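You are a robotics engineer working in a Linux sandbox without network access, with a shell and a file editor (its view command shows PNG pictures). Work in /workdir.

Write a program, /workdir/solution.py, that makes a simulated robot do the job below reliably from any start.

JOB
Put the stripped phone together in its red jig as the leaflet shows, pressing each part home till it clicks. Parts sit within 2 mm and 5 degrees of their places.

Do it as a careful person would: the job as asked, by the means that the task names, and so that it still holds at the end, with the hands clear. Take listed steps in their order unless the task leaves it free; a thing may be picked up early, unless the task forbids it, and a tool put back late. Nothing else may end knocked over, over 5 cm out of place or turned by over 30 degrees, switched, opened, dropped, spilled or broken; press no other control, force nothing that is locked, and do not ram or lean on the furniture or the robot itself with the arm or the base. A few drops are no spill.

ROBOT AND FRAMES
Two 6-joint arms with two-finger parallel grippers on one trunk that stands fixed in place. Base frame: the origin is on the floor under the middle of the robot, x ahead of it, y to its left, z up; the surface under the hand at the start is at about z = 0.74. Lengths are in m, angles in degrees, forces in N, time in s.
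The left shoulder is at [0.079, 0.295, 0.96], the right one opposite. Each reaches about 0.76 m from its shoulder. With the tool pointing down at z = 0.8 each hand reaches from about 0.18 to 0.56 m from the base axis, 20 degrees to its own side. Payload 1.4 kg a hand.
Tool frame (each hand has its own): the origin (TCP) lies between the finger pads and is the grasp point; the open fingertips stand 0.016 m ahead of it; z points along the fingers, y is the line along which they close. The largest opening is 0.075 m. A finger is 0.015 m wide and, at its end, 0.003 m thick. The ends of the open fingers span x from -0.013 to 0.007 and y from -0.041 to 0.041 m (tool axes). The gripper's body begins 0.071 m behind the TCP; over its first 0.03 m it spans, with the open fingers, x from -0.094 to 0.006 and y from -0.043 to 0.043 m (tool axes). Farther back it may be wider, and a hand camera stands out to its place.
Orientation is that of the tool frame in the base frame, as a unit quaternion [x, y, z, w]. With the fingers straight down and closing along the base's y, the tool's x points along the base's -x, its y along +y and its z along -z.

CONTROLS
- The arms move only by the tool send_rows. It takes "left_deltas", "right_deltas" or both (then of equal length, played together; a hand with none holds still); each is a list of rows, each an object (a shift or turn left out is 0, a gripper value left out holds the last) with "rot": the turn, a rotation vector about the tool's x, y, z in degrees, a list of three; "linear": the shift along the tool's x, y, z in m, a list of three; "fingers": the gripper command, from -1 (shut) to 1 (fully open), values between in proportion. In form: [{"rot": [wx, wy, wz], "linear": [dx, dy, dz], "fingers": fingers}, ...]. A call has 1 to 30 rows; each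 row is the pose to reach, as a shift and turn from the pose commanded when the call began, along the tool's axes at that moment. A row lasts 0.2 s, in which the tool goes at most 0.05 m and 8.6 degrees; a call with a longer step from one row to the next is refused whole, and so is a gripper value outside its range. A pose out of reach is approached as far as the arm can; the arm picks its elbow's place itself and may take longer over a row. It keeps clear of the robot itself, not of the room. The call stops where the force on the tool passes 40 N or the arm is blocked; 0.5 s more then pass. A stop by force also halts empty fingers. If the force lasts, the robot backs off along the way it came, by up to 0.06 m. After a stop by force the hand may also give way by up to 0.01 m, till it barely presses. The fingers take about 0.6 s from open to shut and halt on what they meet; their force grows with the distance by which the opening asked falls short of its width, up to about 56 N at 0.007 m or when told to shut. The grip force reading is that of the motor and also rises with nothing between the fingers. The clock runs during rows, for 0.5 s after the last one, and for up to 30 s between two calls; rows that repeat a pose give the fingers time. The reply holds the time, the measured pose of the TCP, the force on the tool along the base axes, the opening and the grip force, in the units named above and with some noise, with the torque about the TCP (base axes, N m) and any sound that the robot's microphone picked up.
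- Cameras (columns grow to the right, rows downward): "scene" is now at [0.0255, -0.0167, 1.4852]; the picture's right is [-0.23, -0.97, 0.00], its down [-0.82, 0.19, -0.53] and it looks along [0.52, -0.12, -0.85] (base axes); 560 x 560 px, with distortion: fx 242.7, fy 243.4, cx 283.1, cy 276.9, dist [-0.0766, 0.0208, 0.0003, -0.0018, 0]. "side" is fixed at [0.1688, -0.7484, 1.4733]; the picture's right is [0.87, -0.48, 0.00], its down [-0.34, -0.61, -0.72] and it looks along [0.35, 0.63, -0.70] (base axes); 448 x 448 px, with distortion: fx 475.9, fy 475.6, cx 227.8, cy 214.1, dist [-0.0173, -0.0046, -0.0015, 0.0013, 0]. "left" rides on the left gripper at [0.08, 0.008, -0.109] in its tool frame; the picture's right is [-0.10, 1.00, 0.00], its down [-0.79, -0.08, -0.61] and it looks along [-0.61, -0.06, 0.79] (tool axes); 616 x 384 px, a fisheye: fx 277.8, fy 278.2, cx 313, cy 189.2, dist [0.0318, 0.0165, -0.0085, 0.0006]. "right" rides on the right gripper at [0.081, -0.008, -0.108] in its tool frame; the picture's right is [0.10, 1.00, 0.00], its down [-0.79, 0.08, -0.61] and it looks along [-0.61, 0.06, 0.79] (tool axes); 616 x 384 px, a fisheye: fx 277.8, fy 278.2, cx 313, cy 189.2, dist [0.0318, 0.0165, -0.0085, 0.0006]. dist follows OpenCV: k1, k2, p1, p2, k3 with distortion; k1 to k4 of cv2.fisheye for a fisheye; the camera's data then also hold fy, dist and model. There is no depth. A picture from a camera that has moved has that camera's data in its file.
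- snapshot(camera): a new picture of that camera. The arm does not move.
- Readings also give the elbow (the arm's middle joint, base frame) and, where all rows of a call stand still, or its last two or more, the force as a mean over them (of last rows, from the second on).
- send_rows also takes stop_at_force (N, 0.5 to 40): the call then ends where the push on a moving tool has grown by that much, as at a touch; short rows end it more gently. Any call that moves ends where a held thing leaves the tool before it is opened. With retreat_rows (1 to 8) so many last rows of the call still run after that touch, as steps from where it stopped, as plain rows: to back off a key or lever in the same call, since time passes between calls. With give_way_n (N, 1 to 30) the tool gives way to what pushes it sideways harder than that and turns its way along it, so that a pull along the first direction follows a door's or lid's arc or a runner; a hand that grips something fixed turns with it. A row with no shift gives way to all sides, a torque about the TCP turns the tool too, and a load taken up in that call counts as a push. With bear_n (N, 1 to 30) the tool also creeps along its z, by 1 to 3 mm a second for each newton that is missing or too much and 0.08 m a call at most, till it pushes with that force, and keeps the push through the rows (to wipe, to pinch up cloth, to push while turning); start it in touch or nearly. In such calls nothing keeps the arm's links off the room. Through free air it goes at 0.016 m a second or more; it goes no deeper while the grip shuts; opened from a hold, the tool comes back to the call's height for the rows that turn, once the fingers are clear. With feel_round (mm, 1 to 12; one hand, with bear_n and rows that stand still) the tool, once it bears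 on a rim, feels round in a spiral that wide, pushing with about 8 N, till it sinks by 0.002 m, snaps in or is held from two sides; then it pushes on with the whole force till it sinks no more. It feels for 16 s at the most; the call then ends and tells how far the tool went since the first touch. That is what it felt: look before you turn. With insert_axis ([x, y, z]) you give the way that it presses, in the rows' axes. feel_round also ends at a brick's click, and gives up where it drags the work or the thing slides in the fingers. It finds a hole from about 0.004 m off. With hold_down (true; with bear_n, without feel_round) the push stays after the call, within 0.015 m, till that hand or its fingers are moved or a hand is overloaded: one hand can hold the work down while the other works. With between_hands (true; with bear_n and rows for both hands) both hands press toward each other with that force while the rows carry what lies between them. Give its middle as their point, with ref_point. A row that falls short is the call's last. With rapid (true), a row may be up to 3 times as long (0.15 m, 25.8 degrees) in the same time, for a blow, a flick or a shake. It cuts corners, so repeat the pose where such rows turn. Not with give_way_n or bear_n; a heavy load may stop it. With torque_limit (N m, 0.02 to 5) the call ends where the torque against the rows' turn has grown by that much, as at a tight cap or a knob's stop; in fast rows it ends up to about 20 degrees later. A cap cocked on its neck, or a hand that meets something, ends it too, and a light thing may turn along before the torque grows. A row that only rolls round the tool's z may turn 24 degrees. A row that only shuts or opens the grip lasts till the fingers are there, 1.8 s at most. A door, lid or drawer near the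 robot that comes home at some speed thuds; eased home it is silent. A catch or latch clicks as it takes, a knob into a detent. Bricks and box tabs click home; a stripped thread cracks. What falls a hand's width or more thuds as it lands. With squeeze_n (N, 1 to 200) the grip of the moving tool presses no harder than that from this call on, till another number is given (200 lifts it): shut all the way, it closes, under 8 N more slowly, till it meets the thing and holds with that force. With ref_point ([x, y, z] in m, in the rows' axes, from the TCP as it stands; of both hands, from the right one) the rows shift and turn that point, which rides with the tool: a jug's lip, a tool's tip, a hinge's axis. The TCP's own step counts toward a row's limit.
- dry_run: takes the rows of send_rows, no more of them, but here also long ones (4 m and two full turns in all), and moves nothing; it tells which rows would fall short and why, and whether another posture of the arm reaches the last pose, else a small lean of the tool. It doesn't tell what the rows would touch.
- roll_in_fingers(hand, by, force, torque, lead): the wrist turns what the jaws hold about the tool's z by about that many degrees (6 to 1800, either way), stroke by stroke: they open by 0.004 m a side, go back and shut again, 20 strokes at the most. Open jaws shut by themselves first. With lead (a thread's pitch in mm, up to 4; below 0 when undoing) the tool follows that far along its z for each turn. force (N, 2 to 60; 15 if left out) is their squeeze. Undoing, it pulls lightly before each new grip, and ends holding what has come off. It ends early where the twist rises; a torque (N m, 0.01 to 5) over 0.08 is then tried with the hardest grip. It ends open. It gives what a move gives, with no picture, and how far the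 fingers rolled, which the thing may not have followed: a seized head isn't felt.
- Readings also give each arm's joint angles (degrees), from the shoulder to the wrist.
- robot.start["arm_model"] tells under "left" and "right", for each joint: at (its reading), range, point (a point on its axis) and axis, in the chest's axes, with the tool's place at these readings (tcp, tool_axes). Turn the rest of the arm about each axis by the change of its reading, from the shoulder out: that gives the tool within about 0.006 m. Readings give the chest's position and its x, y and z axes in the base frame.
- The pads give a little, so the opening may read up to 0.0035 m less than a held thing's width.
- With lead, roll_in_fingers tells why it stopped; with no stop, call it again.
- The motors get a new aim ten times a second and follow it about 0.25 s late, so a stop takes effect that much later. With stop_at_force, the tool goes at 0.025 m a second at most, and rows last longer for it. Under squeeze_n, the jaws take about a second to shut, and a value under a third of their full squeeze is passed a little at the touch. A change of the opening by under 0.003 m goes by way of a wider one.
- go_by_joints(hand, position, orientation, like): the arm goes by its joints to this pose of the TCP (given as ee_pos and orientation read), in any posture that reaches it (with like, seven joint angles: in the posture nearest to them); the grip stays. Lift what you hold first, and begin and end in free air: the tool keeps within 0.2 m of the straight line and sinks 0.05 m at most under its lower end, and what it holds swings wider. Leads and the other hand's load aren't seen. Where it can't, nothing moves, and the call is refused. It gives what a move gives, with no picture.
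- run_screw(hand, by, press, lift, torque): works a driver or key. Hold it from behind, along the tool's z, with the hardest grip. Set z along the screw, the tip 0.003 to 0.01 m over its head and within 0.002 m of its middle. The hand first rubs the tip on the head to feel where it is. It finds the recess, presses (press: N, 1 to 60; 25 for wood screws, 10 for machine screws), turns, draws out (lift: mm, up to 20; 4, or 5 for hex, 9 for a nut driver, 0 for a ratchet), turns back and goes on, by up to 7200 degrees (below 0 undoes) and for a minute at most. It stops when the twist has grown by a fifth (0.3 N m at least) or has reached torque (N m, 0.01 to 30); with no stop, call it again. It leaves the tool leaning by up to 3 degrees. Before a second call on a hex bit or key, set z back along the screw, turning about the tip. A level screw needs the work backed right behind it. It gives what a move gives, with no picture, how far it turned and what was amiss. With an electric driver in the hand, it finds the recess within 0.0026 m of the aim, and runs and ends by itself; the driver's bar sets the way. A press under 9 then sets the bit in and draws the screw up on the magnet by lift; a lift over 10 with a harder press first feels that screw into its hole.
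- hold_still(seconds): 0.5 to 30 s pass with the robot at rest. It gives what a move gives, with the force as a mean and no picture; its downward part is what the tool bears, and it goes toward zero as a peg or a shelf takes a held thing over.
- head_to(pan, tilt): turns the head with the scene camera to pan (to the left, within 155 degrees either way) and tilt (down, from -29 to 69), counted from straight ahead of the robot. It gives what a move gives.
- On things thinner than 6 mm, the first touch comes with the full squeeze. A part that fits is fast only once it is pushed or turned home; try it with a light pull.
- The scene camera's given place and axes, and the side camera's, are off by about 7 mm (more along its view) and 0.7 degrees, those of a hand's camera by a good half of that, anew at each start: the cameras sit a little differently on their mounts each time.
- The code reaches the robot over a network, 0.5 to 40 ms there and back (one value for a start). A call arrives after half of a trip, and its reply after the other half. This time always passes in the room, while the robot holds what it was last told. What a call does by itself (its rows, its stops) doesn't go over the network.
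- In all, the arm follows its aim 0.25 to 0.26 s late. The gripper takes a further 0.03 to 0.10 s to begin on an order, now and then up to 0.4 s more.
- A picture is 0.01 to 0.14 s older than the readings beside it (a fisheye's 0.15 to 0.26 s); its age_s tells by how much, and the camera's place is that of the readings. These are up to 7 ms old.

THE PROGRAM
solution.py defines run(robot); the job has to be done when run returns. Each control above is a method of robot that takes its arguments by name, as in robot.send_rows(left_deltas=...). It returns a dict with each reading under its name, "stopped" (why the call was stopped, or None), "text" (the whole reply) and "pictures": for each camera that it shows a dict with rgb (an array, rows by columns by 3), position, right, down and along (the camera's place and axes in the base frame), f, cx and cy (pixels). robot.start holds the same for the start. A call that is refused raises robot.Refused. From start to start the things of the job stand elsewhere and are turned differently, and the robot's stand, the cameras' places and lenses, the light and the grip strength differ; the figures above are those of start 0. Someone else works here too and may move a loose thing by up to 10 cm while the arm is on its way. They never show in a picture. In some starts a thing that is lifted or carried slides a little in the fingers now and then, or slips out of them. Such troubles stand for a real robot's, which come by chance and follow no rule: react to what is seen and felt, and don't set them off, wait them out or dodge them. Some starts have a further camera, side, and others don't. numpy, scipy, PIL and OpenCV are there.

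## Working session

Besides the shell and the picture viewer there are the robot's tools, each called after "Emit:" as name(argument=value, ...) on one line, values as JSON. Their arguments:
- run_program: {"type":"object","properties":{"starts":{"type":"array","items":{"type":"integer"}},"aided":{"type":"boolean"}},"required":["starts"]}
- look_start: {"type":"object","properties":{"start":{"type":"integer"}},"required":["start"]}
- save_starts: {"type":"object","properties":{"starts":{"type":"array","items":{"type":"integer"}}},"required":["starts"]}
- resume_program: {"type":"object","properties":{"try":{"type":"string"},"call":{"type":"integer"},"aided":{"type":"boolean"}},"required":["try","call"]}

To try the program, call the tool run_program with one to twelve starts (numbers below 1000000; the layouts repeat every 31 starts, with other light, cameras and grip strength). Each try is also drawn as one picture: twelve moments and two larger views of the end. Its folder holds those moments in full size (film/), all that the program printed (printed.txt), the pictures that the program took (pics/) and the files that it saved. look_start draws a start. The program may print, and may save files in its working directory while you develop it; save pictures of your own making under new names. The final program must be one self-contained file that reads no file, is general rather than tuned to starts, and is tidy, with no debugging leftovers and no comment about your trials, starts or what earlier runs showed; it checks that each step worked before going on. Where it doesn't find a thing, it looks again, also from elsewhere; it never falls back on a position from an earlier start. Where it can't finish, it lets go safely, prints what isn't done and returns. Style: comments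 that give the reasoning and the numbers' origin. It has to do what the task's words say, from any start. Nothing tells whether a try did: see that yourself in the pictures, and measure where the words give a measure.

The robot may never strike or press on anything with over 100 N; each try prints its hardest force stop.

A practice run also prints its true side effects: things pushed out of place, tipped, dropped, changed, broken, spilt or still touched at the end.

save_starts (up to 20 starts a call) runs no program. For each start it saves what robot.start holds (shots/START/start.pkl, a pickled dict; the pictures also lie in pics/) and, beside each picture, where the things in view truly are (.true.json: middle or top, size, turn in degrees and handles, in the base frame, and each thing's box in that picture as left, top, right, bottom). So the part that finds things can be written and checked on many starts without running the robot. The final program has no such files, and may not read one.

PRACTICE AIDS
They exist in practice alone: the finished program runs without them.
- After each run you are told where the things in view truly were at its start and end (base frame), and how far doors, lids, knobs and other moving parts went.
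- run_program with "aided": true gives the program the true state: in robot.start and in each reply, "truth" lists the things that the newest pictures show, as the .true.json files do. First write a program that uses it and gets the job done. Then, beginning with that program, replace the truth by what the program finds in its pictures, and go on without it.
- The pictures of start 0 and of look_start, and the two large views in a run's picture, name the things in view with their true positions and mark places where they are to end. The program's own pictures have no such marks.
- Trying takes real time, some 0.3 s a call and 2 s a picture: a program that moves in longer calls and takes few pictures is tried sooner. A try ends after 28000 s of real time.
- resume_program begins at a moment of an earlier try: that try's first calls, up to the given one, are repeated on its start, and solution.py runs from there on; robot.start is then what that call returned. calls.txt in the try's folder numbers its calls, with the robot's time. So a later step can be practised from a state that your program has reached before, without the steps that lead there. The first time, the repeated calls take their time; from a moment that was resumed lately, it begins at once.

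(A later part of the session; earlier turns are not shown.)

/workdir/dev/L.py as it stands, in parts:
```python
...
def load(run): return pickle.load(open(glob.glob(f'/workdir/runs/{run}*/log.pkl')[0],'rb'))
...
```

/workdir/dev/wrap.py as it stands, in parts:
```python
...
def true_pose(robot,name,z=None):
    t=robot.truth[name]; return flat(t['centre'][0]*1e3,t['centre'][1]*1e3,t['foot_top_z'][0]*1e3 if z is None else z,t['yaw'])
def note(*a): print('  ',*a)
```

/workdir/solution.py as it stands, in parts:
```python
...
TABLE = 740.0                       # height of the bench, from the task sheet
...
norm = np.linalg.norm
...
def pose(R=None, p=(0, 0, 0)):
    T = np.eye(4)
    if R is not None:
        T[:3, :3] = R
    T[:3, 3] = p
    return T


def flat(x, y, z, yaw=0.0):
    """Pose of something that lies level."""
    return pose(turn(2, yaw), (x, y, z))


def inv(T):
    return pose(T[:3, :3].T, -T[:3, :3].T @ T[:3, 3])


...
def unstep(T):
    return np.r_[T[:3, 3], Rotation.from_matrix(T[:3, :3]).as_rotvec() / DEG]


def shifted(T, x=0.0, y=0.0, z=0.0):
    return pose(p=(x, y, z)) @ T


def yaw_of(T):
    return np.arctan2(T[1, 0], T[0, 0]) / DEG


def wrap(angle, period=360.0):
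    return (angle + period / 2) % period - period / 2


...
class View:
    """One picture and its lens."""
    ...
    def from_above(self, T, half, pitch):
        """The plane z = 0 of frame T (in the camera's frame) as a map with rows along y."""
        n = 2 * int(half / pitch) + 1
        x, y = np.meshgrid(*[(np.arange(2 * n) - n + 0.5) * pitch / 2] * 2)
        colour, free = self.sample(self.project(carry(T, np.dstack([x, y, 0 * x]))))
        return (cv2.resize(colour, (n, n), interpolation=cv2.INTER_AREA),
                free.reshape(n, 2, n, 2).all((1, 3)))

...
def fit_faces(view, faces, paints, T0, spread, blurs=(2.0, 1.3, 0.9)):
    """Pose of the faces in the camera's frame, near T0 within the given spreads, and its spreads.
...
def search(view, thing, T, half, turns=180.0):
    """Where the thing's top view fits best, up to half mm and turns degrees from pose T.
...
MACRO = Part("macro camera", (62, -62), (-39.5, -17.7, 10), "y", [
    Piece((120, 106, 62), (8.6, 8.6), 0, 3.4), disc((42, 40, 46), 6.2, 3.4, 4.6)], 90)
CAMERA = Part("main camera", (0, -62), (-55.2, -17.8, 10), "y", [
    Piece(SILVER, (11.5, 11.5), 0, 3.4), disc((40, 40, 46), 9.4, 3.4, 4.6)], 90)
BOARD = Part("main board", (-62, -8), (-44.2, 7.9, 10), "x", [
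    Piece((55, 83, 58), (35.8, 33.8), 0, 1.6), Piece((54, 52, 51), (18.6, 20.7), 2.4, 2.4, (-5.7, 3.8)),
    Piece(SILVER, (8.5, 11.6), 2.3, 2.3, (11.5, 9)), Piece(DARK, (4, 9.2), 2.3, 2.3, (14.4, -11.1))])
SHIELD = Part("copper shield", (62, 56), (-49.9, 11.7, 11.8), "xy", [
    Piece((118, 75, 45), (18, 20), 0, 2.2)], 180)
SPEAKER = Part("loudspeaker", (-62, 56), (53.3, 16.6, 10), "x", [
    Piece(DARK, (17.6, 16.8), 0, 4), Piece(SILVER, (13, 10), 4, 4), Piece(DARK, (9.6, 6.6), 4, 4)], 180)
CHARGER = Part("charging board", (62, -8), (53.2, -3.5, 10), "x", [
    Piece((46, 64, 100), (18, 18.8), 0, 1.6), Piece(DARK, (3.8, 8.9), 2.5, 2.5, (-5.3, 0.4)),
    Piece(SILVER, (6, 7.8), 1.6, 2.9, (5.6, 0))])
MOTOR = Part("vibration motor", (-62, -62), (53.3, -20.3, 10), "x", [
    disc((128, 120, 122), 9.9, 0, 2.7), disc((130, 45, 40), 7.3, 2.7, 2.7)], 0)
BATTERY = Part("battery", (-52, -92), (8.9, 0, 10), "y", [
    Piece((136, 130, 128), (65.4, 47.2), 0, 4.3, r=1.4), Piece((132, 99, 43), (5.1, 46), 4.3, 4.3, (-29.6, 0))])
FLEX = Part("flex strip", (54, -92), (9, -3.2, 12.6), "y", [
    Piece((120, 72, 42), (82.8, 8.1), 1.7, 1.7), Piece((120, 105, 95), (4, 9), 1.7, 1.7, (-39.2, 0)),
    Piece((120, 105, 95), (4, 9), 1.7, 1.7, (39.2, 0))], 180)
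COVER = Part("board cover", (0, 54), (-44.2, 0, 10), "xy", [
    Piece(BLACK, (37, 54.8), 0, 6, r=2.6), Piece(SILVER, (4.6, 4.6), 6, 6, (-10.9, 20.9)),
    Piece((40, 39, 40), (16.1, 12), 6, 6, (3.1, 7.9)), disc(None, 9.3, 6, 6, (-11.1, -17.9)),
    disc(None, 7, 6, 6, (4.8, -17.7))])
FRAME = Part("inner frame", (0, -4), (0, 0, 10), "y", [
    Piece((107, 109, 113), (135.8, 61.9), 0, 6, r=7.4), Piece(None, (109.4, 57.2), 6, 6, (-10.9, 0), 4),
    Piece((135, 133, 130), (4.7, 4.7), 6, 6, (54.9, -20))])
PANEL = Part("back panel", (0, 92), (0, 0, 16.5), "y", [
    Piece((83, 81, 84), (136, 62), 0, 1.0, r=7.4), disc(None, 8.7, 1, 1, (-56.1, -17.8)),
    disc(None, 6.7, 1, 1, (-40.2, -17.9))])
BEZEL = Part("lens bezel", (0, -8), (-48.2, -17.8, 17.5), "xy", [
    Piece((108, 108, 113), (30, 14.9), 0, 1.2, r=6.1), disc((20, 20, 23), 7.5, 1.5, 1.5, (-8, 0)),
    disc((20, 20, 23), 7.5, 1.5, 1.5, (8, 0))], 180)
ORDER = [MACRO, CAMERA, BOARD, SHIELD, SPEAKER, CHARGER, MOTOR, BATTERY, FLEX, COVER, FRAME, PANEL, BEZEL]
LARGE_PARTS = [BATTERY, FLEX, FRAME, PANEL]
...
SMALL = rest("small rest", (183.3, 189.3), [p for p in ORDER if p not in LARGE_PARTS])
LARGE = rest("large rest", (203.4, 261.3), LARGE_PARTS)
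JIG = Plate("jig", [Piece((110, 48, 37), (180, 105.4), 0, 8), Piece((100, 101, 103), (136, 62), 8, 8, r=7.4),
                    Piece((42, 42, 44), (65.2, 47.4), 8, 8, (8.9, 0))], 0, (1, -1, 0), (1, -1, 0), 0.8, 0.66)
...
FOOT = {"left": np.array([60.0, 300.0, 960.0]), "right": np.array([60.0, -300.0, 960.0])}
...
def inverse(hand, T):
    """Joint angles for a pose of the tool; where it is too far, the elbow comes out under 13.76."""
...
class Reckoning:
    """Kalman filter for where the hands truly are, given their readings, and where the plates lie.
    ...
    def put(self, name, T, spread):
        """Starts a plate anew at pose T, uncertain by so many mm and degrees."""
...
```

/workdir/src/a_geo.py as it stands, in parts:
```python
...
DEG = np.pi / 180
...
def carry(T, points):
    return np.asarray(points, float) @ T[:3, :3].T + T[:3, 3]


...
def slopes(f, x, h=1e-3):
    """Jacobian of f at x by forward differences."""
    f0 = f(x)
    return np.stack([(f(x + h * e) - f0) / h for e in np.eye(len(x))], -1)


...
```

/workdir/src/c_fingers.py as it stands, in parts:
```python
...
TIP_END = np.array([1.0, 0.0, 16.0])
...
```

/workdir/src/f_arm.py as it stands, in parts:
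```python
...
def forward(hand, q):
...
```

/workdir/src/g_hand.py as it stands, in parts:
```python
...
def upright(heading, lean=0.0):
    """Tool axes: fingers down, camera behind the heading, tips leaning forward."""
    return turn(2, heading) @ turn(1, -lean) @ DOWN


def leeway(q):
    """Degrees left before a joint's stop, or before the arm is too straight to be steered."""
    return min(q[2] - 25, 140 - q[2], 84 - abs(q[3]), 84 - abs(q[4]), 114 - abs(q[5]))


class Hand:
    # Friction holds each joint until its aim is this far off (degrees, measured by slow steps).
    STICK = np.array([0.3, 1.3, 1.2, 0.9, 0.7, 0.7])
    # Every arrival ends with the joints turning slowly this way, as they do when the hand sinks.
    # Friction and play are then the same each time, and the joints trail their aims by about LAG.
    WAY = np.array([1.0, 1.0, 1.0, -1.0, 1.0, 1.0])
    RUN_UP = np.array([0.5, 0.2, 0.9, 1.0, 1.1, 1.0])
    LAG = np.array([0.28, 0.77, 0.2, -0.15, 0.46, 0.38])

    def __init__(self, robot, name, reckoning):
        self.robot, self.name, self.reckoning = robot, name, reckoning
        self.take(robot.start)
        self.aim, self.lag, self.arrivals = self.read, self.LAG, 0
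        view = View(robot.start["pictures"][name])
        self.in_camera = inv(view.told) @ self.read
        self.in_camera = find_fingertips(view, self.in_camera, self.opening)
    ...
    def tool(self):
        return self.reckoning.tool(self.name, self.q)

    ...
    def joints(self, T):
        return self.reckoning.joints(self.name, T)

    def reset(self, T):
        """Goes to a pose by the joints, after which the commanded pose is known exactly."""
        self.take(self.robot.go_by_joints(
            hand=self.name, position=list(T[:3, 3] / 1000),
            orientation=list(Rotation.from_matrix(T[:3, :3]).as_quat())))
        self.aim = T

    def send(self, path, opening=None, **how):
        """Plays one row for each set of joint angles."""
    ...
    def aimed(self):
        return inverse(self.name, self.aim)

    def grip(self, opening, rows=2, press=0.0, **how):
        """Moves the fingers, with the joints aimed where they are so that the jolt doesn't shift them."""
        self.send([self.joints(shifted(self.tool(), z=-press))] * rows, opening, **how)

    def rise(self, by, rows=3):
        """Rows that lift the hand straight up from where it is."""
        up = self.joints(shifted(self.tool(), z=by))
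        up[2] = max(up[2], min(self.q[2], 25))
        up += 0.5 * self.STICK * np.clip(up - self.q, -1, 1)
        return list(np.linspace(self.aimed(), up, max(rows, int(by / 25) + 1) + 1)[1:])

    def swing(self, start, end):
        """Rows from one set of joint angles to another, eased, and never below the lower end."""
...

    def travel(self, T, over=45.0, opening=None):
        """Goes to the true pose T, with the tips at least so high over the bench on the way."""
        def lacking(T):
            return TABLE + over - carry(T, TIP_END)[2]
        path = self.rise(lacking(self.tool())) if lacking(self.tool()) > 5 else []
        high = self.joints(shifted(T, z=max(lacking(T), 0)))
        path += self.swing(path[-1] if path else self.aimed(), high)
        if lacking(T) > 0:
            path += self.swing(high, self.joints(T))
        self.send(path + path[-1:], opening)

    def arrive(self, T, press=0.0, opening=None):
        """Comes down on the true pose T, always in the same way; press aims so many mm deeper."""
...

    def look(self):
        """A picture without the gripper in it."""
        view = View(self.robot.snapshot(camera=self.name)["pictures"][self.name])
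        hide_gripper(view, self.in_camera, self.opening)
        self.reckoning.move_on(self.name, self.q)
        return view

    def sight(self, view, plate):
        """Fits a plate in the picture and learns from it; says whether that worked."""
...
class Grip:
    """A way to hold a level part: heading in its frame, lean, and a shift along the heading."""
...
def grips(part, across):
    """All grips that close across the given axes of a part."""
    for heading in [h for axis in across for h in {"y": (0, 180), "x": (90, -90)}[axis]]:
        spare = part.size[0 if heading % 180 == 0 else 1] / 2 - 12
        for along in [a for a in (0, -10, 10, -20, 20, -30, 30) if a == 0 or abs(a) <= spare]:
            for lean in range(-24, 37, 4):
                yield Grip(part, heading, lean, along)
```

View /tmp/a.png

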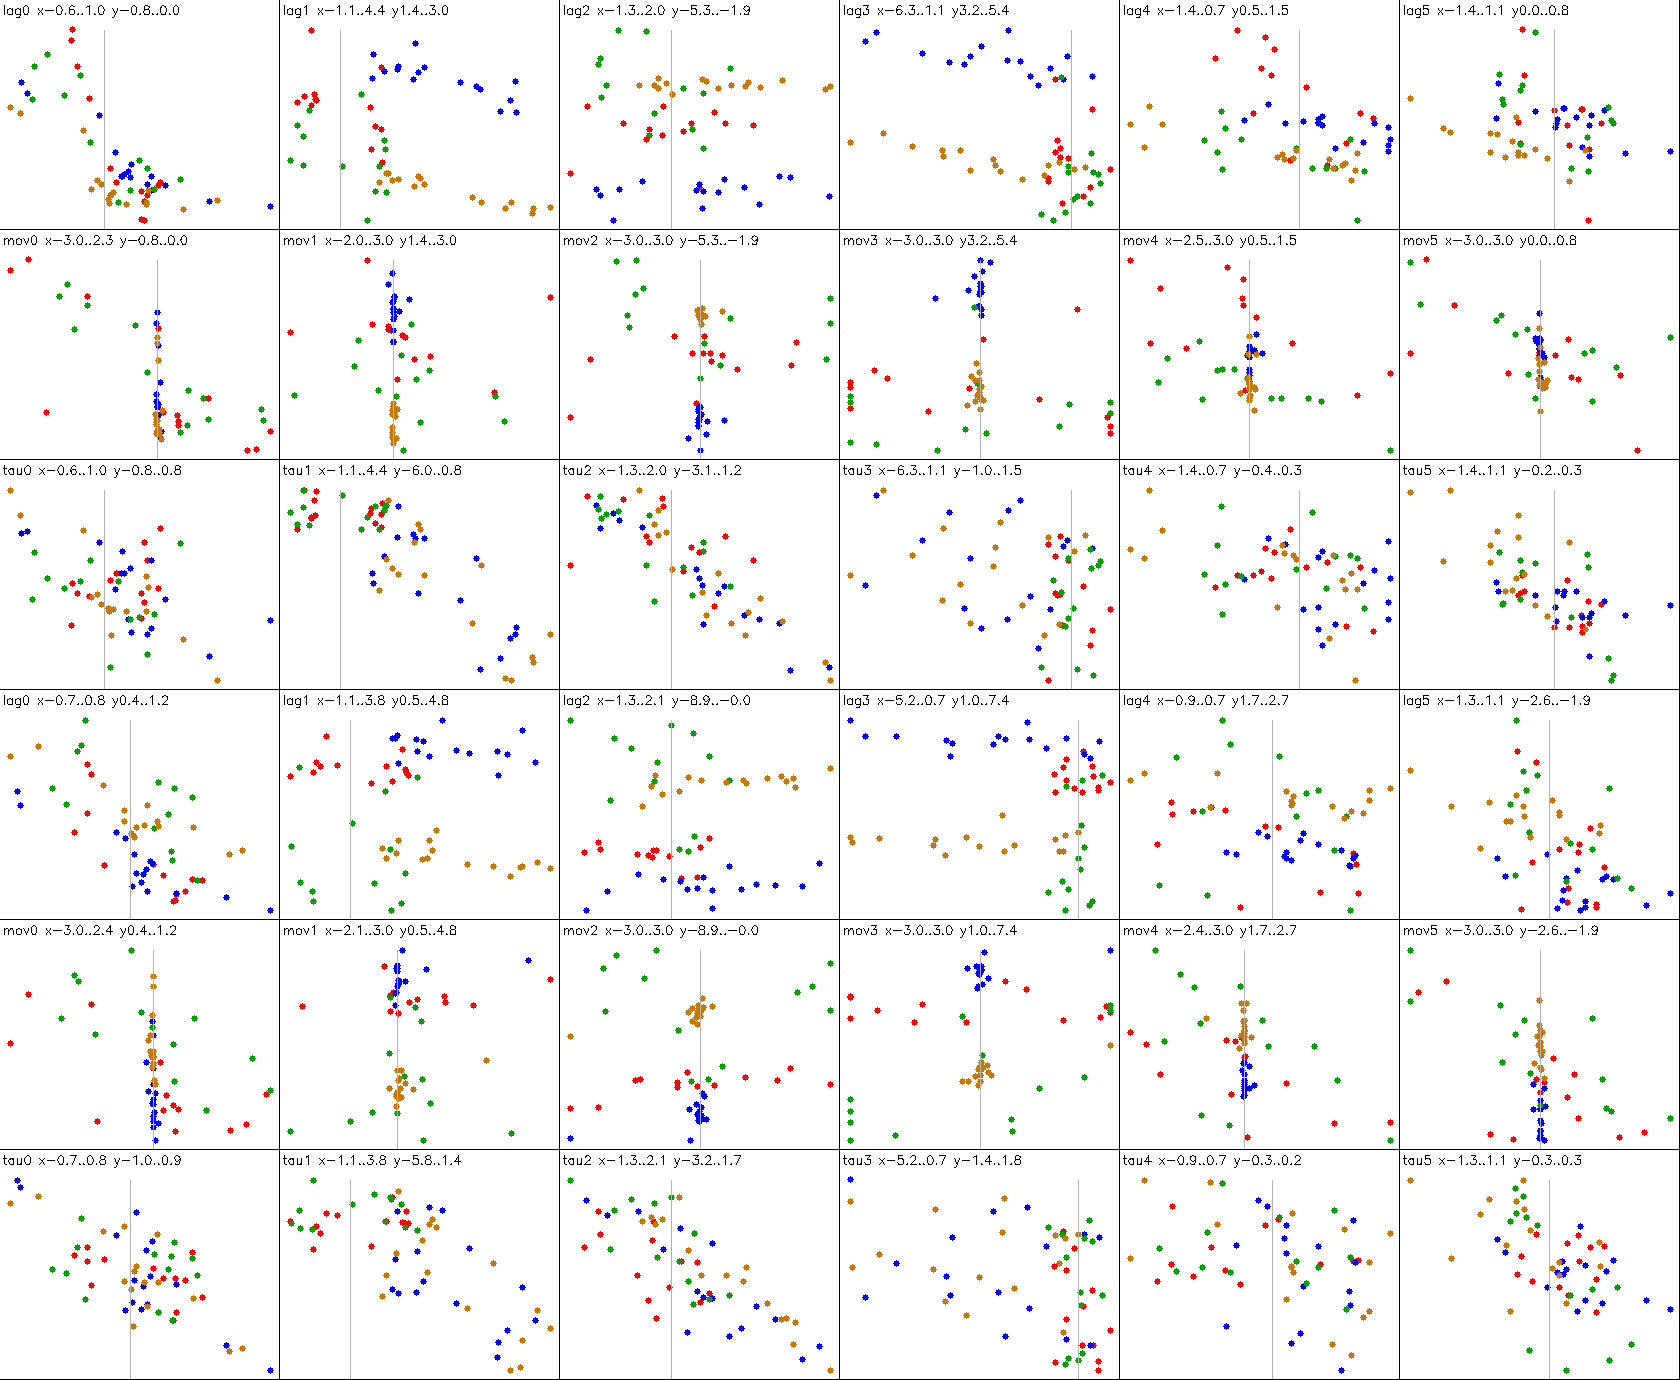

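```bash
cd /workdir; cat > dev/b2.py <<'E'
exec(open('/workdir/dev/L.py').read())
D=pickle.load(open('/tmp/b1.pkl','rb'))
def play(hist,w):
    s=np.zeros(6)
    for a,b in zip(hist[:-1],hist[1:]): s=np.clip(s+(b-a)/w,-1,1)
    return s
def err(x):
    A=forward('right',x['q']);B=forward('right',x['qt']); return np.r_[carry(B,TIP_END)-carry(A,TIP_END),Rotation.from_matrix(B[:3,:3]@A[:3,:3].T).as_rotvec()/DEG]
def J(q):
    A=forward('right',q)
    def f(y):
        B=forward('right',y); return np.r_[carry(B,TIP_END),Rotation.from_matrix(B[:3,:3]@A[:3,:3].T).as_rotvec()/DEG]
    return slopes(f,q)
W=np.array([1,1,1,2,2,3])
for k,d in D.items():
  for sel in (('free',),('free','pres')):
    dd=[x for x in d if x['tag'][:4] in sel]
    for name,fs in (('none',[]),('tanh.05',[lambda x:np.tanh((x['cmd']-x['q'])/.05)]),('tanh.15',[lambda x:np.tanh((x['cmd']-x['q'])/.15)]),('tanh.4',[lambda x:np.tanh((x['cmd']-x['q'])/.4)]),
        ('play.1',[lambda x:play(x['hist'],.1)]),('play.25',[lambda x:play(x['hist'],.25)]),('play.5',[lambda x:play(x['hist'],.5)]),
        ('lin',[lambda x:x['cmd']-x['q']]),('tanh+lin',[lambda x:np.tanh((x['cmd']-x['q'])/.15),lambda x:x['cmd']-x['q']]),('play+lin',[lambda x:play(x['hist'],.25),lambda x:x['cmd']-x['q']])):
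        A=[];b=[]
        for x in dd:
            g=x['tag'].endswith('90'); j=J(x['q'])
            A.append(W[:,None]*np.c_[np.eye(6)*g,np.eye(6)*(1-g),j,*[j*f(x) for f in fs]]); b.append(W*err(x))
        A=np.vstack(A);b=np.hstack(b); c=np.linalg.solve(A.T@A+np.diag(np.r_[[1e-4]*12,[.01]*6,[.1]*(6*len(fs))]),A.T@b); r=(b-A@c).reshape(-1,6)/W
        print(k,len(sel),'%-9s'%name,'res',r.std(0),'coef',c[18:])
E
python3 dev/b2.py
```

```text
0 1 none      res [1.97 1.65 1.18 0.2  0.31 0.25] coef []
0 1 tanh.05   res [1.38 0.84 0.95 0.18 0.29 0.17] coef [-0.23 -0.1  -0.08 -0.3  -0.14 -0.13]
0 1 tanh.15   res [1.34 0.83 0.95 0.19 0.29 0.16] coef [-0.28 -0.1  -0.11 -0.33 -0.18 -0.15]
0 1 tanh.4    res [1.28 0.96 0.98 0.18 0.29 0.15] coef [-0.44 -0.11 -0.17 -0.4  -0.26 -0.22]
0 1 play.1    res [1.17 1.02 1.   0.14 0.27 0.18] coef [-0.21 -0.12 -0.14 -0.25 -0.15 -0.1 ]
0 1 play.25   res [1.17 1.06 0.99 0.14 0.3  0.16] coef [-0.22 -0.12 -0.13 -0.24 -0.13 -0.11]
0 1 play.5    res [1.17 1.21 1.   0.15 0.3  0.15] coef [-0.22 -0.13 -0.13 -0.26 -0.1  -0.1 ]
0 1 lin       res [1.22 1.07 1.01 0.19 0.28 0.16] coef [-0.9  -0.14 -0.25 -0.55 -0.44 -0.45]
0 1 tanh+lin  res [1.17 0.82 0.97 0.17 0.25 0.16] coef [-0.32  0.13  0.05 -0.45 -0.22 -0.12  0.15 -0.32 -0.3   0.21  0.1  -0.05]
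0 1 play+lin  res [1.03 0.91 0.83 0.15 0.3  0.15] coef [-0.08 -0.04 -0.17 -0.18 -0.06 -0.07 -0.62 -0.14  0.01 -0.24 -0.28 -0.28]
0 2 none      res [1.51 1.38 1.02 0.15 0.25 0.19] coef []
0 2 tanh.05   res [1.17 0.75 0.9  0.14 0.25 0.14] coef [-0.18 -0.1  -0.06 -0.25 -0.1  -0.08]
0 2 tanh.15   res [1.13 0.72 0.9  0.14 0.25 0.12] coef [-0.22 -0.1  -0.08 -0.27 -0.12 -0.09]
0 2 tanh.4    res [1.12 0.82 0.89 0.13 0.25 0.12] coef [-0.31 -0.11 -0.11 -0.31 -0.12 -0.13]
0 2 play.1    res [1.03 0.95 1.03 0.14 0.23 0.15] coef [-0.15 -0.07 -0.13 -0.22  0.02 -0.06]
0 2 play.25   res [1.   0.98 1.04 0.14 0.25 0.14] coef [-0.16 -0.07 -0.13 -0.22 -0.   -0.07]
0 2 play.5    res [1.03 1.11 1.05 0.14 0.24 0.14] coef [-0.16 -0.06 -0.14 -0.22 -0.03 -0.08]
0 2 lin       res [1.18 1.05 0.66 0.13 0.25 0.13] coef [-0.48 -0.1  -0.09 -0.12 -0.12 -0.21]
0 2 tanh+lin  res [1.04 0.73 0.64 0.14 0.24 0.12] coef [-0.24 -0.01 -0.04 -0.22 -0.07 -0.07  0.04 -0.09 -0.06 -0.07 -0.12 -0.07]
0 2 play+lin  res [0.83 0.85 0.67 0.11 0.25 0.12] coef [-0.09 -0.03 -0.13 -0.2  -0.07 -0.08 -0.34 -0.1  -0.01 -0.08 -0.13 -0.13]
7 1 none      res [1.54 1.53 0.98 0.17 0.5  0.21] coef []
7 1 tanh.05   res [1.31 0.85 0.76 0.14 0.57 0.12] coef [-0.18 -0.08 -0.09 -0.09 -0.08 -0.11]
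7 1 tanh.15   res [1.31 0.81 0.74 0.14 0.56 0.12] coef [-0.2  -0.09 -0.11 -0.12 -0.09 -0.13]
7 1 tanh.4    res [1.24 0.79 0.71 0.14 0.56 0.12] coef [-0.32 -0.1  -0.17 -0.21 -0.14 -0.18]
7 1 play.1    res [1.08 0.94 0.74 0.16 0.53 0.12] coef [-0.16 -0.06 -0.13 -0.15 -0.09 -0.1 ]
7 1 play.25   res [1.01 0.87 0.7  0.17 0.54 0.11] coef [-0.18 -0.09 -0.14 -0.18 -0.05 -0.1 ]
7 1 play.5    res [1.02 0.95 0.74 0.2  0.55 0.13] coef [-0.17 -0.09 -0.14 -0.21  0.   -0.09]
7 1 lin       res [1.16 0.79 0.71 0.15 0.56 0.12] coef [-0.66 -0.1  -0.25 -0.4  -0.26 -0.29]
7 1 tanh+lin  res [1.1  0.7  0.71 0.16 0.55 0.11] coef [-0.19 -0.1   0.04  0.24  0.15 -0.08 -0.03  0.03 -0.29 -0.96 -0.54 -0.08]
7 1 play+lin  res [1.   0.72 0.64 0.16 0.54 0.11] coef [-0.08 -0.04 -0.13 -0.2   0.02 -0.06 -0.41 -0.07 -0.02  0.09 -0.24 -0.21]
7 2 none      res [1.21 1.43 1.11 0.13 0.36 0.17] coef []
7 2 tanh.05   res [1.06 0.84 0.89 0.12 0.4  0.12] coef [-0.16 -0.1  -0.07 -0.11 -0.07 -0.07]
7 2 tanh.15   res [1.06 0.76 0.87 0.12 0.4  0.11] coef [-0.19 -0.11 -0.08 -0.13 -0.07 -0.08]
7 2 tanh.4    res [1.04 0.72 0.81 0.12 0.4  0.11] coef [-0.27 -0.11 -0.12 -0.21 -0.08 -0.12]
7 2 play.1    res [0.92 0.96 1.03 0.16 0.38 0.12] coef [-0.14 -0.07 -0.11 -0.13  0.06 -0.05]
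7 2 play.25   res [0.88 0.87 1.03 0.16 0.38 0.11] coef [-0.16 -0.07 -0.15 -0.16  0.06 -0.06]
7 2 play.5    res [0.91 0.97 1.05 0.17 0.38 0.12] coef [-0.15 -0.06 -0.14 -0.18  0.09 -0.05]
7 2 lin       res [1.01 0.77 0.49 0.11 0.38 0.11] coef [-0.45 -0.09 -0.11 -0.12 -0.1  -0.19]
7 2 tanh+lin  res [1.   0.64 0.49 0.12 0.38 0.1 ] coef [-0.14  0.01 -0.02 -0.05  0.14 -0.03 -0.14 -0.1  -0.09 -0.11 -0.45 -0.14]
7 2 play+lin  res [0.77 0.67 0.47 0.12 0.4  0.09] coef [-0.07 -0.04 -0.1  -0.15  0.01 -0.05 -0.3  -0.09 -0.07 -0.09 -0.09 -0.15]
```

```bash
cd /workdir; python3 - <<'E'
s=open('src/g_hand.py').read()
a=s.index("    def travel("); b=s.index("    def look(")
s=s[:a]+'''    def arrive(self, T, over=0.0, press=0.0, opening=None):
        """Comes down on the true pose T, always in the same way.

        On the way there the tips keep so high over the bench; at the end they press so hard.
        """
        def lacking(T):
            return TABLE + over - carry(T, TIP_END)[2]
        q = self.joints(T)
        high = self.joints(shifted(T, z=6)) + self.lag - self.WAY * self.RUN_UP
        back = high - 2 * self.WAY * self.STICK
        path = self.rise(lacking(self.tool())) if lacking(self.tool()) > 5 else [self.aimed()]
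        if lacking(T) > 25:
            path += self.swing(path[-1], self.joints(shifted(T, z=lacking(T))))
        path = path + self.swing(path[-1], back) if over or abs(back - path[-1]).max() > 6 else [back]
        path += [back] + list(np.linspace(high - 0.6 * self.WAY * self.STICK, q + self.lag, 6))
        if press:
            path += [q + self.lag + self.load((0, 0, -k * press), q) for k in (0.3, 0.65, 1)]
        self.send(path + path[-1:], opening)
        if not press:
            self.arrivals += 1
            self.lag = self.lag + np.clip(q - self.q, -1, 1) / min(self.arrivals + 1, 6)

    def load(self, force, q=None):
        """How far the joints' aims must lead for the tips to push with this force, and only so."""
        J = slopes(lambda q: carry(forward(self.name, q), TIP_END), self.q if q is None else q)
        return J.T @ np.array(force, float) / (1000 * DEG * self.STIFFNESS)

'''+s[b:]
s=s.replace("""    LAG = np.array""","""    # N m for each degree between aim and reading, measured by pressing on the jig.
    STIFFNESS = np.array([80, 80, 80, 10, 10, 10]) * DEG
    LAG = np.array""")
s=s.replace("self.send([self.joints(shifted(self.tool(), z=-press))] * rows, opening, **how)","self.send([self.q + (self.lag + self.load((0, 0, -press)) if press else 0)] * rows, opening, **how)")
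open('src/g_hand.py','w').write(s)
E
cat > src/h_job.py <<'E'
# ---------------------------------------------------------------- the job

ASIDE = {"left": pose(upright(45), (215, 480, 950)), "right": pose(upright(-45), (215, -480, 950))}
WAITING = {"left": pose(upright(0), (370, 190, 830)), "right": pose(upright(0), (370, -220, 830))}
CARRY = 36.0
SQUEEZE = 20.0


def level(T, z=None):
    return flat(T[0, 3], T[1, 3], T[2, 3] if z is None else z, yaw_of(T))


class Job:
    def __init__(self, robot):
        self.robot, self.reckoning = robot, Reckoning()
        self.left, self.right = (Hand(robot, name, self.reckoning) for name in ("left", "right"))
        self.grey = {}

    def place(self, plate):
        return self.reckoning.place(plate.name)

    def survey(self):
        for hand in (self.left, self.right):
            hand.reset(ASIDE[hand.name])
        view = View(self.robot.snapshot(camera="scene")["pictures"]["scene"])
        bench = inv(view.told) @ flat(500, -150, TABLE)
        colour, free = view.from_above(bench, 170, 5)
        view.grey = np.median(colour[free], 0)
        for plate in (JIG, SMALL, LARGE):
            T, score = search(view, plate, bench, 450)
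            self.reckoning.put(plate.name, view.told @ T, (12, 2))
            note("survey", plate.name, self.place(plate)[:2, 3], yaw_of(self.place(plate)), score)
        for hand, plate in ((self.right, LARGE), (self.right, JIG), (self.left, SMALL)):
            for height in (110, 60):
                hand.arrive(self.over(hand, self.place(plate)[:3, 3], height), height)
                self.look(hand)
            if plate is JIG:
                self.wait(hand)

    def wait(self, hand):
        path = hand.rise(TABLE + 60 - carry(hand.tool(), TIP_END)[2]) if carry(hand.tool(), TIP_END)[2] < TABLE + 55 else [hand.aimed()]
        hand.send(path + hand.swing(path[-1], hand.joints(WAITING[hand.name])))

    def look(self, hand):
        view = hand.look()
        view.grey = self.grey.get(hand.name, view.grey)
        tip = carry(hand.tool(), TIP_END)
        view.plates = []
        for plate in sorted((JIG, SMALL, LARGE), key=lambda p: norm(self.place(p)[:3, 3] - tip)):
            if norm(self.place(plate)[:2, 3] - tip[:2]) < plate.radius + 100 and hand.sight(view, plate):
                view.plates.append(plate)
        self.grey[hand.name] = view.grey
        note("look", hand.name, [p.name for p in view.plates], "innov", carry(hand.tool(), TIP_END) - tip)
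        return view

    def over(self, hand, point, height):
        """A pose from which the hand's camera sees a point well: as far out as the arm allows."""
        out = point[:2] - FOOT[hand.name][:2]
        heading = np.arctan2(out[1], out[0]) / DEG
        far = min(norm(out) + 30, 440)
        R = upright(heading, np.clip((norm(out) - far) / 8, 0, 20))
        tip = np.r_[FOOT[hand.name][:2] + out / norm(out) * far, TABLE + height]
        return pose(R, tip - R @ TIP_END)

    def locate(self, hand, view, part, P, half=12, turns=20):
        camera = hand.camera()
        T, score = search(view, part, inv(camera) @ P, half, turns)
        T, spread = fit_faces(view, part.faces, part.paints, T, [2, 2, 0.1, 0.2, 0.2, 4])
        found = level(camera @ T, P[2, 3])
        note("locate", part.name, round(score, 2), unstep(inv(P) @ found)[[0, 1, 5]], spread[[0, 1, 5]])
        return found

    def choose(self, hand, part, across, poses):
        def worth(grip):
            room = min(leeway(inverse(hand.name, grip.at(T, h))) for T in poses for h in (0, 25))
            return min(room, 14) - 0.15 * abs(grip.lean) - 0.1 * abs(grip.along)
        return max(grips(part, across), key=worth)

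    def pick(self, hand, grip, P, height):
        part, touch = grip.part, 2.0 * (P[2, 3] < TABLE + 1)
        hand.arrive(grip.at(P, 16), CARRY, opening=min(75, grip.width + 16))
        P = self.locate(hand, self.look(hand), part, P)
        for _ in range(5):
            T = grip.at(P, height)
            hand.arrive(T, press=touch)
            miss = unstep(inv(T) @ hand.tool())
            note("pick miss", miss, hand.force)
            if norm(miss[:2]) < 2 and abs(miss[2]) < 1.0 + touch:
                break
        hand.grip(0, 7, press=touch, squeeze_n=SQUEEZE)
        note("closed", hand.opening, hand.reply[hand.name + "_grasp_force"], unstep(inv(T) @ hand.tool()))
        x, _, z = (inv(P @ flat(0, 0, 0, grip.heading)) @ hand.tool() @ inv(grip.at(np.eye(4))) @ flat(0, 0, 0, grip.heading))[:3, 3]
        held = inv(Grip(part, grip.heading, grip.lean, grip.along + x).at(np.eye(4), 0 if touch else z))
        return held

    def in_hand(self, hand, view, part, held):
        T, spread = fit_faces(view, part.faces, part.paints, hand.in_camera @ held, [2, 2, 0.2, 1, 1, 2], (3, 2, 1.3, 0.9))
        found = inv(hand.in_camera) @ T
        note("in hand", unstep(inv(held) @ found), spread, hand.opening)
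        return found

    def relay(self, part, P, second):
        first = self.choose(self.left, part, "xy", [P])
        note(first, second)
        held = self.pick(self.left, first, P, -1.5)
        spot = max((flat(340, -20, TABLE, yaw) for yaw in range(-180, 180, 10)), key=lambda T: min(
            leeway(inverse("left", first.at(T))), leeway(inverse("right", second.at(T))), 20)
            - 0.05 * abs(wrap(yaw_of(T) + second.heading)))
        self.left.arrive(first.at(spot), CARRY, press=2)
        P = level(self.left.tool() @ held, TABLE)
        self.left.grip(first.width + 14, 2, press=1)
        self.wait(self.left)
        return P

    def seat(self, part, held, width):
        hand = self.right
        drop = max(2.5, 2.5 + (inv(held) @ np.r_[TIP_END, 1])[2] * -1)
        hand.arrive(shifted(self.place(JIG) @ part.seat, z=drop + 4) @ inv(held), CARRY)
        held = self.in_hand(hand, self.look(hand), part, held)
        S = self.place(JIG) @ part.seat
        for k in range(14):
            hand.arrive(shifted(S, z=drop) @ inv(held))
            miss = unstep(inv(S) @ hand.tool() @ held)
            note("seat miss", miss, hand.force)
            if abs(miss[:2]).max() < 0.45 + 0.04 * k and miss[2] < drop + 1.5:
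                break
        self.in_hand(hand, self.look(hand), part, held)
        note("seen miss", unstep(inv(self.place(JIG) @ part.seat) @ hand.tool() @ held))
        tr(self.robot, part)
        hand.grip(width + 7, 2)
        note("opened", unstep(inv(self.place(JIG) @ part.seat) @ hand.tool() @ held))

    def press(self, part, grip, at=(0, 0), forces=(6, 10, 14, 18)):
        hand = self.right
        T = grip.at(self.place(JIG) @ part.seat @ flat(*at, 0), part.height)
        hand.arrive(shifted(T, z=12), 30)
        view = self.look(hand)
        self.locate(hand, view, part, self.place(JIG) @ part.seat, 4, 10)
        tr(self.robot, part)
        hand.grip(0, 4 + int(hand.opening / 20))
        hand.arrive(T, press=2)
        note("touch", unstep(inv(T) @ hand.tool()), hand.force)
        last = 2
        for force in forces:
            hand.send([hand.q + hand.lag + hand.load((0, 0, -f)) for f in np.linspace(last, force, 4)[1:]])
            last = force
            note("press", force, unstep(inv(T) @ hand.tool()), hand.force)
            if "snap" in hand.reply["text"]:
                break
        snapped = "snap" in hand.reply["text"]
        hand.send([hand.q + hand.load((0, 0, -f)) for f in np.linspace(last, -2, 4)[1:]])
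        hand.arrive(shifted(T, z=12), 30, opening=min(75, grip.width + 14))
        self.locate(hand, self.look(hand), part, self.place(JIG) @ part.seat, 4, 10)
        tr(self.robot, part)
        return snapped
E
cat >> dev/wrap.py <<'E'
NAMES={MACRO:'macro camera',CAMERA:'main camera',BOARD:'green main board',SHIELD:'copper shield',SPEAKER:'black loudspeaker',CHARGER:'blue charging board',MOTOR:'vibration motor',BATTERY:'white phone battery',FLEX:'orange flex strip',COVER:'black board cover',FRAME:'silver inner frame',PANEL:'grey back panel',BEZEL:'twin lens bezel'}
def tr(robot,part):
    t=robot.truth.get(NAMES[part]); c=robot.truth.get('bare chassis')
    if t and c: print('      TRUTH',(inv(true_pose(robot,'bare chassis',740))@true_pose(robot,NAMES[part]))[:2,3]-part.seat[:2,3],'yaw',t['yaw'],'tilt',t['tilt'],np.array(t['foot_top_z'])*1e3-740)
E
cat > dev/e6.py <<'E'
def main(robot):
    job=Job(robot); K=job.reckoning; L,R=job.left,job.right
    job.survey()
    for part in ORDER:
        print('=====',part.name,robot.n); robot.tag=part.name
        S=job.place(JIG)@part.seat
        if part in LARGE_PARTS:
            P=job.place(LARGE)@part.slot; g=job.choose(R,part,part.across,[S,P]); print(g)
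            held=job.pick(R,g,P,{BATTERY:1,FLEX:0,FRAME:2.5,PANEL:-1.2}[part])
        else:
            g=job.choose(R,part,'y' if part is COVER else part.across,[S])
            P=job.relay(part,job.place(SMALL)@part.slot,g)
            held=job.pick(R,g,P,0)
        job.seat(part,held,g.width)
        g.along=0
        ok=job.press(part,g)
        if not ok and part in (FLEX,FRAME):
            for at in {FLEX:[(39,0),(-39,0)],FRAME:[(55,0),(0,30),(0,-30),(-67,0)]}[part]: job.press(part,g,at)
        print('SNAP',ok)
        job.wait(R)
E
cat src/*.py dev/wrap.py dev/e6.py > solution.py
```

```text
(no output)
```

Emit:
run_program(starts=[11,7], aided=true)

```text
start 11: the program ran to its end; ended at 1029 s after 446 calls; force stops 0; side effects: none; picture: runs/016_start11/film.png
truly, at the start (base frame, m): main camera middle [0.4, 0.168, 0.755], turned -108.0 degrees; macro camera middle [0.38, 0.109, 0.755], turned -108.0 degrees; green main board middle [0.471, 0.21, 0.755], turned -108.0 degrees; copper shield middle [0.492, 0.072, 0.754], turned -108.0 degrees; vibration motor middle [0.419, 0.227, 0.755], turned -108.0 degrees; blue charging board middle [0.431, 0.092, 0.754], turned -108.0 degrees; black loudspeaker middle [0.531, 0.189, 0.755], turned -108.0 degrees; white phone battery middle [0.395, -0.332, 0.755], turned -92.0 degrees; orange flex strip middle [0.391, -0.438, 0.754], turned -92.0 degrees; black board cover middle [0.51, 0.131, 0.756], turned -108.0 degrees; silver inner frame middle [0.481, -0.388, 0.756], turned -92.0 degrees; grey back panel middle [0.577, -0.392, 0.754], turned -92.0 degrees; twin lens bezel middle [0.451, 0.151, 0.754], turned -108.0 degrees; small parts rest middle [0.459, 0.148, 0.746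], turned -108.0 degrees; orange plug middle [0.379, 0.523, 0.745], turned -90.0 degrees; bare chassis middle [0.478, -0.14, 0.75], turned -90.0 degrees
truly, at the end (base frame, m): main camera middle [0.326, 0.006, 0.742], turned -142.0 degrees; macro camera middle [0.336, -0.002, 0.744], turned -138.0 degrees; green main board middle [0.436, -0.097, 0.751], turned -86.0 degrees; copper shield middle [0.292, 0.011, 0.741], turned -168.0 degrees; vibration motor middle [0.327, -0.017, 0.742], turned 38.0 degrees; blue charging board middle [0.316, -0.049, 0.741], turned -111.0 degrees; black loudspeaker middle [0.3, -0.016, 0.742], turned 174.0 degrees; white phone battery middle [0.467, -0.16, 0.754], turned -89.0 degrees; orange flex strip middle [0.457, -0.163, 0.755], turned -85.0 degrees; black board cover middle [0.431, -0.115, 0.754], turned -83.0 degrees; silver inner frame middle [0.344, -0.273, 0.746], turned -163.0 degrees; grey back panel middle [0.463, -0.157, 0.758], turned -82.0 degrees; twin lens bezel middle [0.31, -0.018, 0.745], turned -110.0 degrees; small parts rest middle [0.457, 0.149, 0.746], turned -109.0 degrees; bare chassis middle [0.478, -0.14, 0.75], turned -90.0 degrees; large parts rest middle [0.485, -0.388, 0.746], turned -92.0 degrees
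.02 0.02]
      TRUTH [ 1. -1.] yaw -90.0 tilt 2 [15. 22.]
   touch [ 0.08 -0.1   0.48  0.02  0.15  0.03] [1.5 0.4 3.5]
   press 6 [-0.72  0.6   1.45 -0.07  0.07  0.04] [ 0.2 -0.8  8.9]
   press 10 [-1.41  1.    2.33 -0.07  0.08  0.04] [ 1.8  0.5 13.2]
   press 14 [-1.62  1.2   3.31 -0.15  0.    0.2 ] [ 0.5 -0.5 15.5]
   press 18 [-2.01  1.29  3.79 -0.31  0.    0.04] [ 1.3 -0.8 21.1]
   look right ['jig'] innov [ 0.07  0.14 -0.05]
   locate back panel 0.67 [-0.19 -1.81  0.37] [0.04 0.04 0.05]
      TRUTH [  0. -15.] yaw -82.0 tilt 1 [16. 21.]
SNAP False
===== lens bezel 416
   Grip(90, 0, 0) Grip(90, 0, 0)
   look left ['small rest'] innov [ 0.4  -0.01 -0.16]
   locate lens bezel 0.7 [ 0.01 -0.08 -0.34] [0.07 0.07 0.38]
   pick miss [-1.08  0.23  0.39 -0.12 -0.07 -0.03] [-0.7 -0.6  0.6]
   closed 28.8 15.6 [-1.23 -0.26  0.59 -0.12 -0.07 -0.03]
   look right ['jig', 'small rest'] innov [ 0.65 -2.44 -1.46]
   locate lens bezel 0.26 [-9.9  -4.34 -7.47] [0.18 0.11 0.69]
   pick miss [ 0.54 -0.35  0.69  0.21 -0.21 -0.01] [-0.7 -1.7  4.1]
   closed 16.7 0.5 [ 0.1   0.1   0.62  0.31 -0.45  0.1 ]
   look right ['jig', 'small rest'] innov [ 10.31 -16.98   0.09]
   in hand [-2.74 -0.28  0.02  0.13  0.12 -0.12] [0.26 0.33 0.2  0.99 0.96 1.46] 0.0
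   seat miss [-0.5   0.72  2.44  0.16  0.26  0.02] [-1.2 -0.4  0.8]
   seat miss [0.06 0.93 3.4  0.17 0.03 0.02] [0.3 0.5 1.9]
   seat miss [-0.3   0.44  3.69  0.17 -0.09  0.03] [0.4 0.5 0.5]
   look right ['jig'] innov [0.45 0.04 0.11]
   in hand [ 1.27 -0.79 -0.01  0.01 -0.01 -1.21] [0.23 0.28 0.2  0.99 0.96 1.35] 0.0
   seen miss [-0.27  0.89  3.8   0.28 -0.09  0.06]
      TRUTH [ -73.8 -150.2] yaw -110.0 tilt 23 [-1. 10.]
   opened [0.38 0.85 3.33 0.16 0.02 0.05]
   look right ['jig'] innov [-0.18 -0.2  -0.17]
   locate lens bezel 0.22 [-3.77 -0.8   7.82] [0.09 0.23 1.23]
      TRUTH [ -73.8 -150.2] yaw -110.0 tilt 23 [-1. 10.]
   touch [ 1.23 -0.25  3.07  0.24  0.15 -0.09] [-1.3 -1.5  2.2]
   press 6 [ 1.25  0.13  4.18  0.36  0.04 -0.1 ] [0.6 0.2 9.8]
   press 10 [ 1.36  0.04  4.88  0.36  0.04 -0.1 ] [-0.9  0.  12. ]
   press 14 [ 1.66  0.14  5.86  0.36  0.15 -0.09] [-0.4 -1.6 15.2]
   press 18 [ 1.77  0.14  6.46  0.36  0.15 -0.09] [ 0.9  0.1 20.6]
   look right ['jig'] innov [0.01 0.07 0.39]
   locate lens bezel 0.3 [ 2.39 -2.47 17.06] [0.12 0.18 1.13]
      TRUTH [ -73.8 -150.2] yaw -110.0 tilt 23 [-1. 10.]
SNAP False
real time 1241 {'go_by_joints': (2, 3), 'snapshot': (89, 160), 'send_rows': (355, 979)} clock 1029.1

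start 7: the program crashed; ended at 869 s after 380 calls; force stops 1, the hardest at 50 N; side effects: hs frame is still touched; picture: runs/016_start7/film.png
truly, at the start (base frame, m): main camera middle [0.464, 0.139, 0.755], turned -94.0 degrees; green main board middle [0.522, 0.197, 0.755], turned -94.0 degrees; copper shield middle [0.578, 0.069, 0.754], turned -94.0 degrees; blue charging board middle [0.514, 0.074, 0.754], turned -94.0 degrees; black loudspeaker middle [0.586, 0.193, 0.755], turned -94.0 degrees; white phone battery middle [0.37, -0.358, 0.755], turned -85.0 degrees; orange flex strip middle [0.379, -0.464, 0.754], turned -85.0 degrees; black board cover middle [0.58, 0.131, 0.756], turned -94.0 degrees; silver inner frame middle [0.462, -0.403, 0.756], turned -85.0 degrees; grey back panel middle [0.558, -0.395, 0.754], turned -85.0 degrees; twin lens bezel middle [0.518, 0.135, 0.754], turned -94.0 degrees; bare chassis middle [0.528, -0.14, 0.75], turned -90.0 degrees; small parts rest middle [0.526, 0.135, 0.746], turned -94.0 degrees
truly, at the end (base frame, m): main camera middle [0.322, -0.037, 0.742], turned -174.0 degrees; green main board middle [0.306, -0.03, 0.745], turned -84.0 degrees; copper shield middle [0.416, 0.002, 0.741], turned 170.0 degrees; vibration motor middle [0.507, -0.194, 0.752], turned -87.0 degrees; blue charging board middle [0.524, -0.194, 0.752], turned -91.0 degrees; black loudspeaker middle [0.545, -0.194, 0.754], turned -102.0 degrees; white phone battery middle [0.528, -0.149, 0.753], turned -90.0 degrees; orange flex strip middle [0.525, -0.149, 0.754], turned -90.0 degrees; black board cover middle [0.528, -0.095, 0.754], turned -90.0 degrees; silver inner frame middle [0.44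, -0.213, 0.76], turned -93.0 degrees; grey back panel middle [0.557, -0.395, 0.754], turned -85.0 degrees; twin lens bezel middle [0.518, 0.136, 0.754], turned -94.0 degrees; bare chassis middle [0.528, -0.14, 0.75], turned -90.0 degrees; small parts rest middle [0.526, 0.135, 0.746], turned -94.0 degrees; large parts rest middle [0.466, -0.403, 0.746], turned -85.0 degrees; phone leaflet middle [0.796, -0.13, 0.873], turned -93.0 degrees
   look right ['jig'] innov [-1.17  8.43 -0.15]
   locate inner frame 0.69 [-7.5  -0.65 -0.54] [0.03 0.03 0.05]
      TRUTH [0. 0.] yaw -89.0 tilt 1 [21. 31.]
   look right ['jig', 'large rest'] innov [-0.41 -3.01 -0.83]
   locate inner frame 0.35 [-1.01  2.11 -0.43] [0.12 0.11 0.15]
      TRUTH [59. -1.] yaw -89.0 tilt 1 [21. 31.]
   touch [-0.18  1.01  1.86 -0.13  0.17  0.12] [-2.1 -1.   2.5]
   press 6 [-0.64  0.94  3.16 -0.05  0.09  0.21] [-1.8 -0.4  6.7]
   press 10 [-1.1   1.15  4.42 -0.05  0.1   0.37] [-0.6  0.7 11.7]
   press 14 [-1.66  1.07  5.59 -0.05  0.1   0.37] [ 1.6 -0.1 15.7]
   press 18 [-1.91  1.56  6.85  0.11  0.27  0.36] [ 0.5 -0.2 18.1]
   look right ['jig', 'large rest'] innov [-0.01 -0.15  0.18]
   locate inner frame 0.41 [-0.45  1.98 -0.27] [0.1  0.05 0.07]
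      TRUTH [58.  2.] yaw -91.0 tilt 5 [ 5. 23.]
   [376 send_rows] ['heard: pop']
   look right ['large rest'] innov [3.44 4.76 0.37]
   locate inner frame 0.33 [-4.24 -1.46 -1.69] [0.19 0.19 0.27]
      TRUTH [  95. -153.] yaw -68.0 tilt 0 [0. 6.]
   [380 send_rows] ['stops so far: 1, the hardest at 50 N', 'stopped in row 25 (right hand): the force on the tool passed its limit at 50 N (the readings are from after the stop); the commanded pose is now the measured one']
real time 1026 {'go_by_joints': (2, 3), 'snapshot': (77, 136), 'send_rows': (301, 805)} clock 869.5
Traceback (most recent call last):
  File "solution.py", line 1018, in run
    try: main(p)
         ~~~~^^^
  File "solution.py", line 1046, in main
    for at in {FLEX:[(39,0),(-39,0)],FRAME:[(55,0),(0,30),(0,-30),(-67,0)]}[part]: job.press(part,g,at)
                                                                                   ~~~~~~~~~^^^^^^^^^^^
  File "solution.py", line 981, in press
    hand.arrive(T, press=2)
    ~~~~~~~~~~~^^^^^^^^^^^^
  File "solution.py", line 780, in arrive
    self.send(path + path[-1:], opening)
    ~~~~~~~~~^^^^^^^^^^^^^^^^^^^^^^^^^^^
  File "solution.py", line 731, in send
    raise Setback(f"the {self.name} arm stopped: {self.reply['stopped'] or 'out of reach'}")
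<run_path>.Setback: the right arm stopped: stopped in row 25 (right hand): the force on the tool passed its limit at 50 N (the readings are from after the stop); the commanded pose is now the measured one
```

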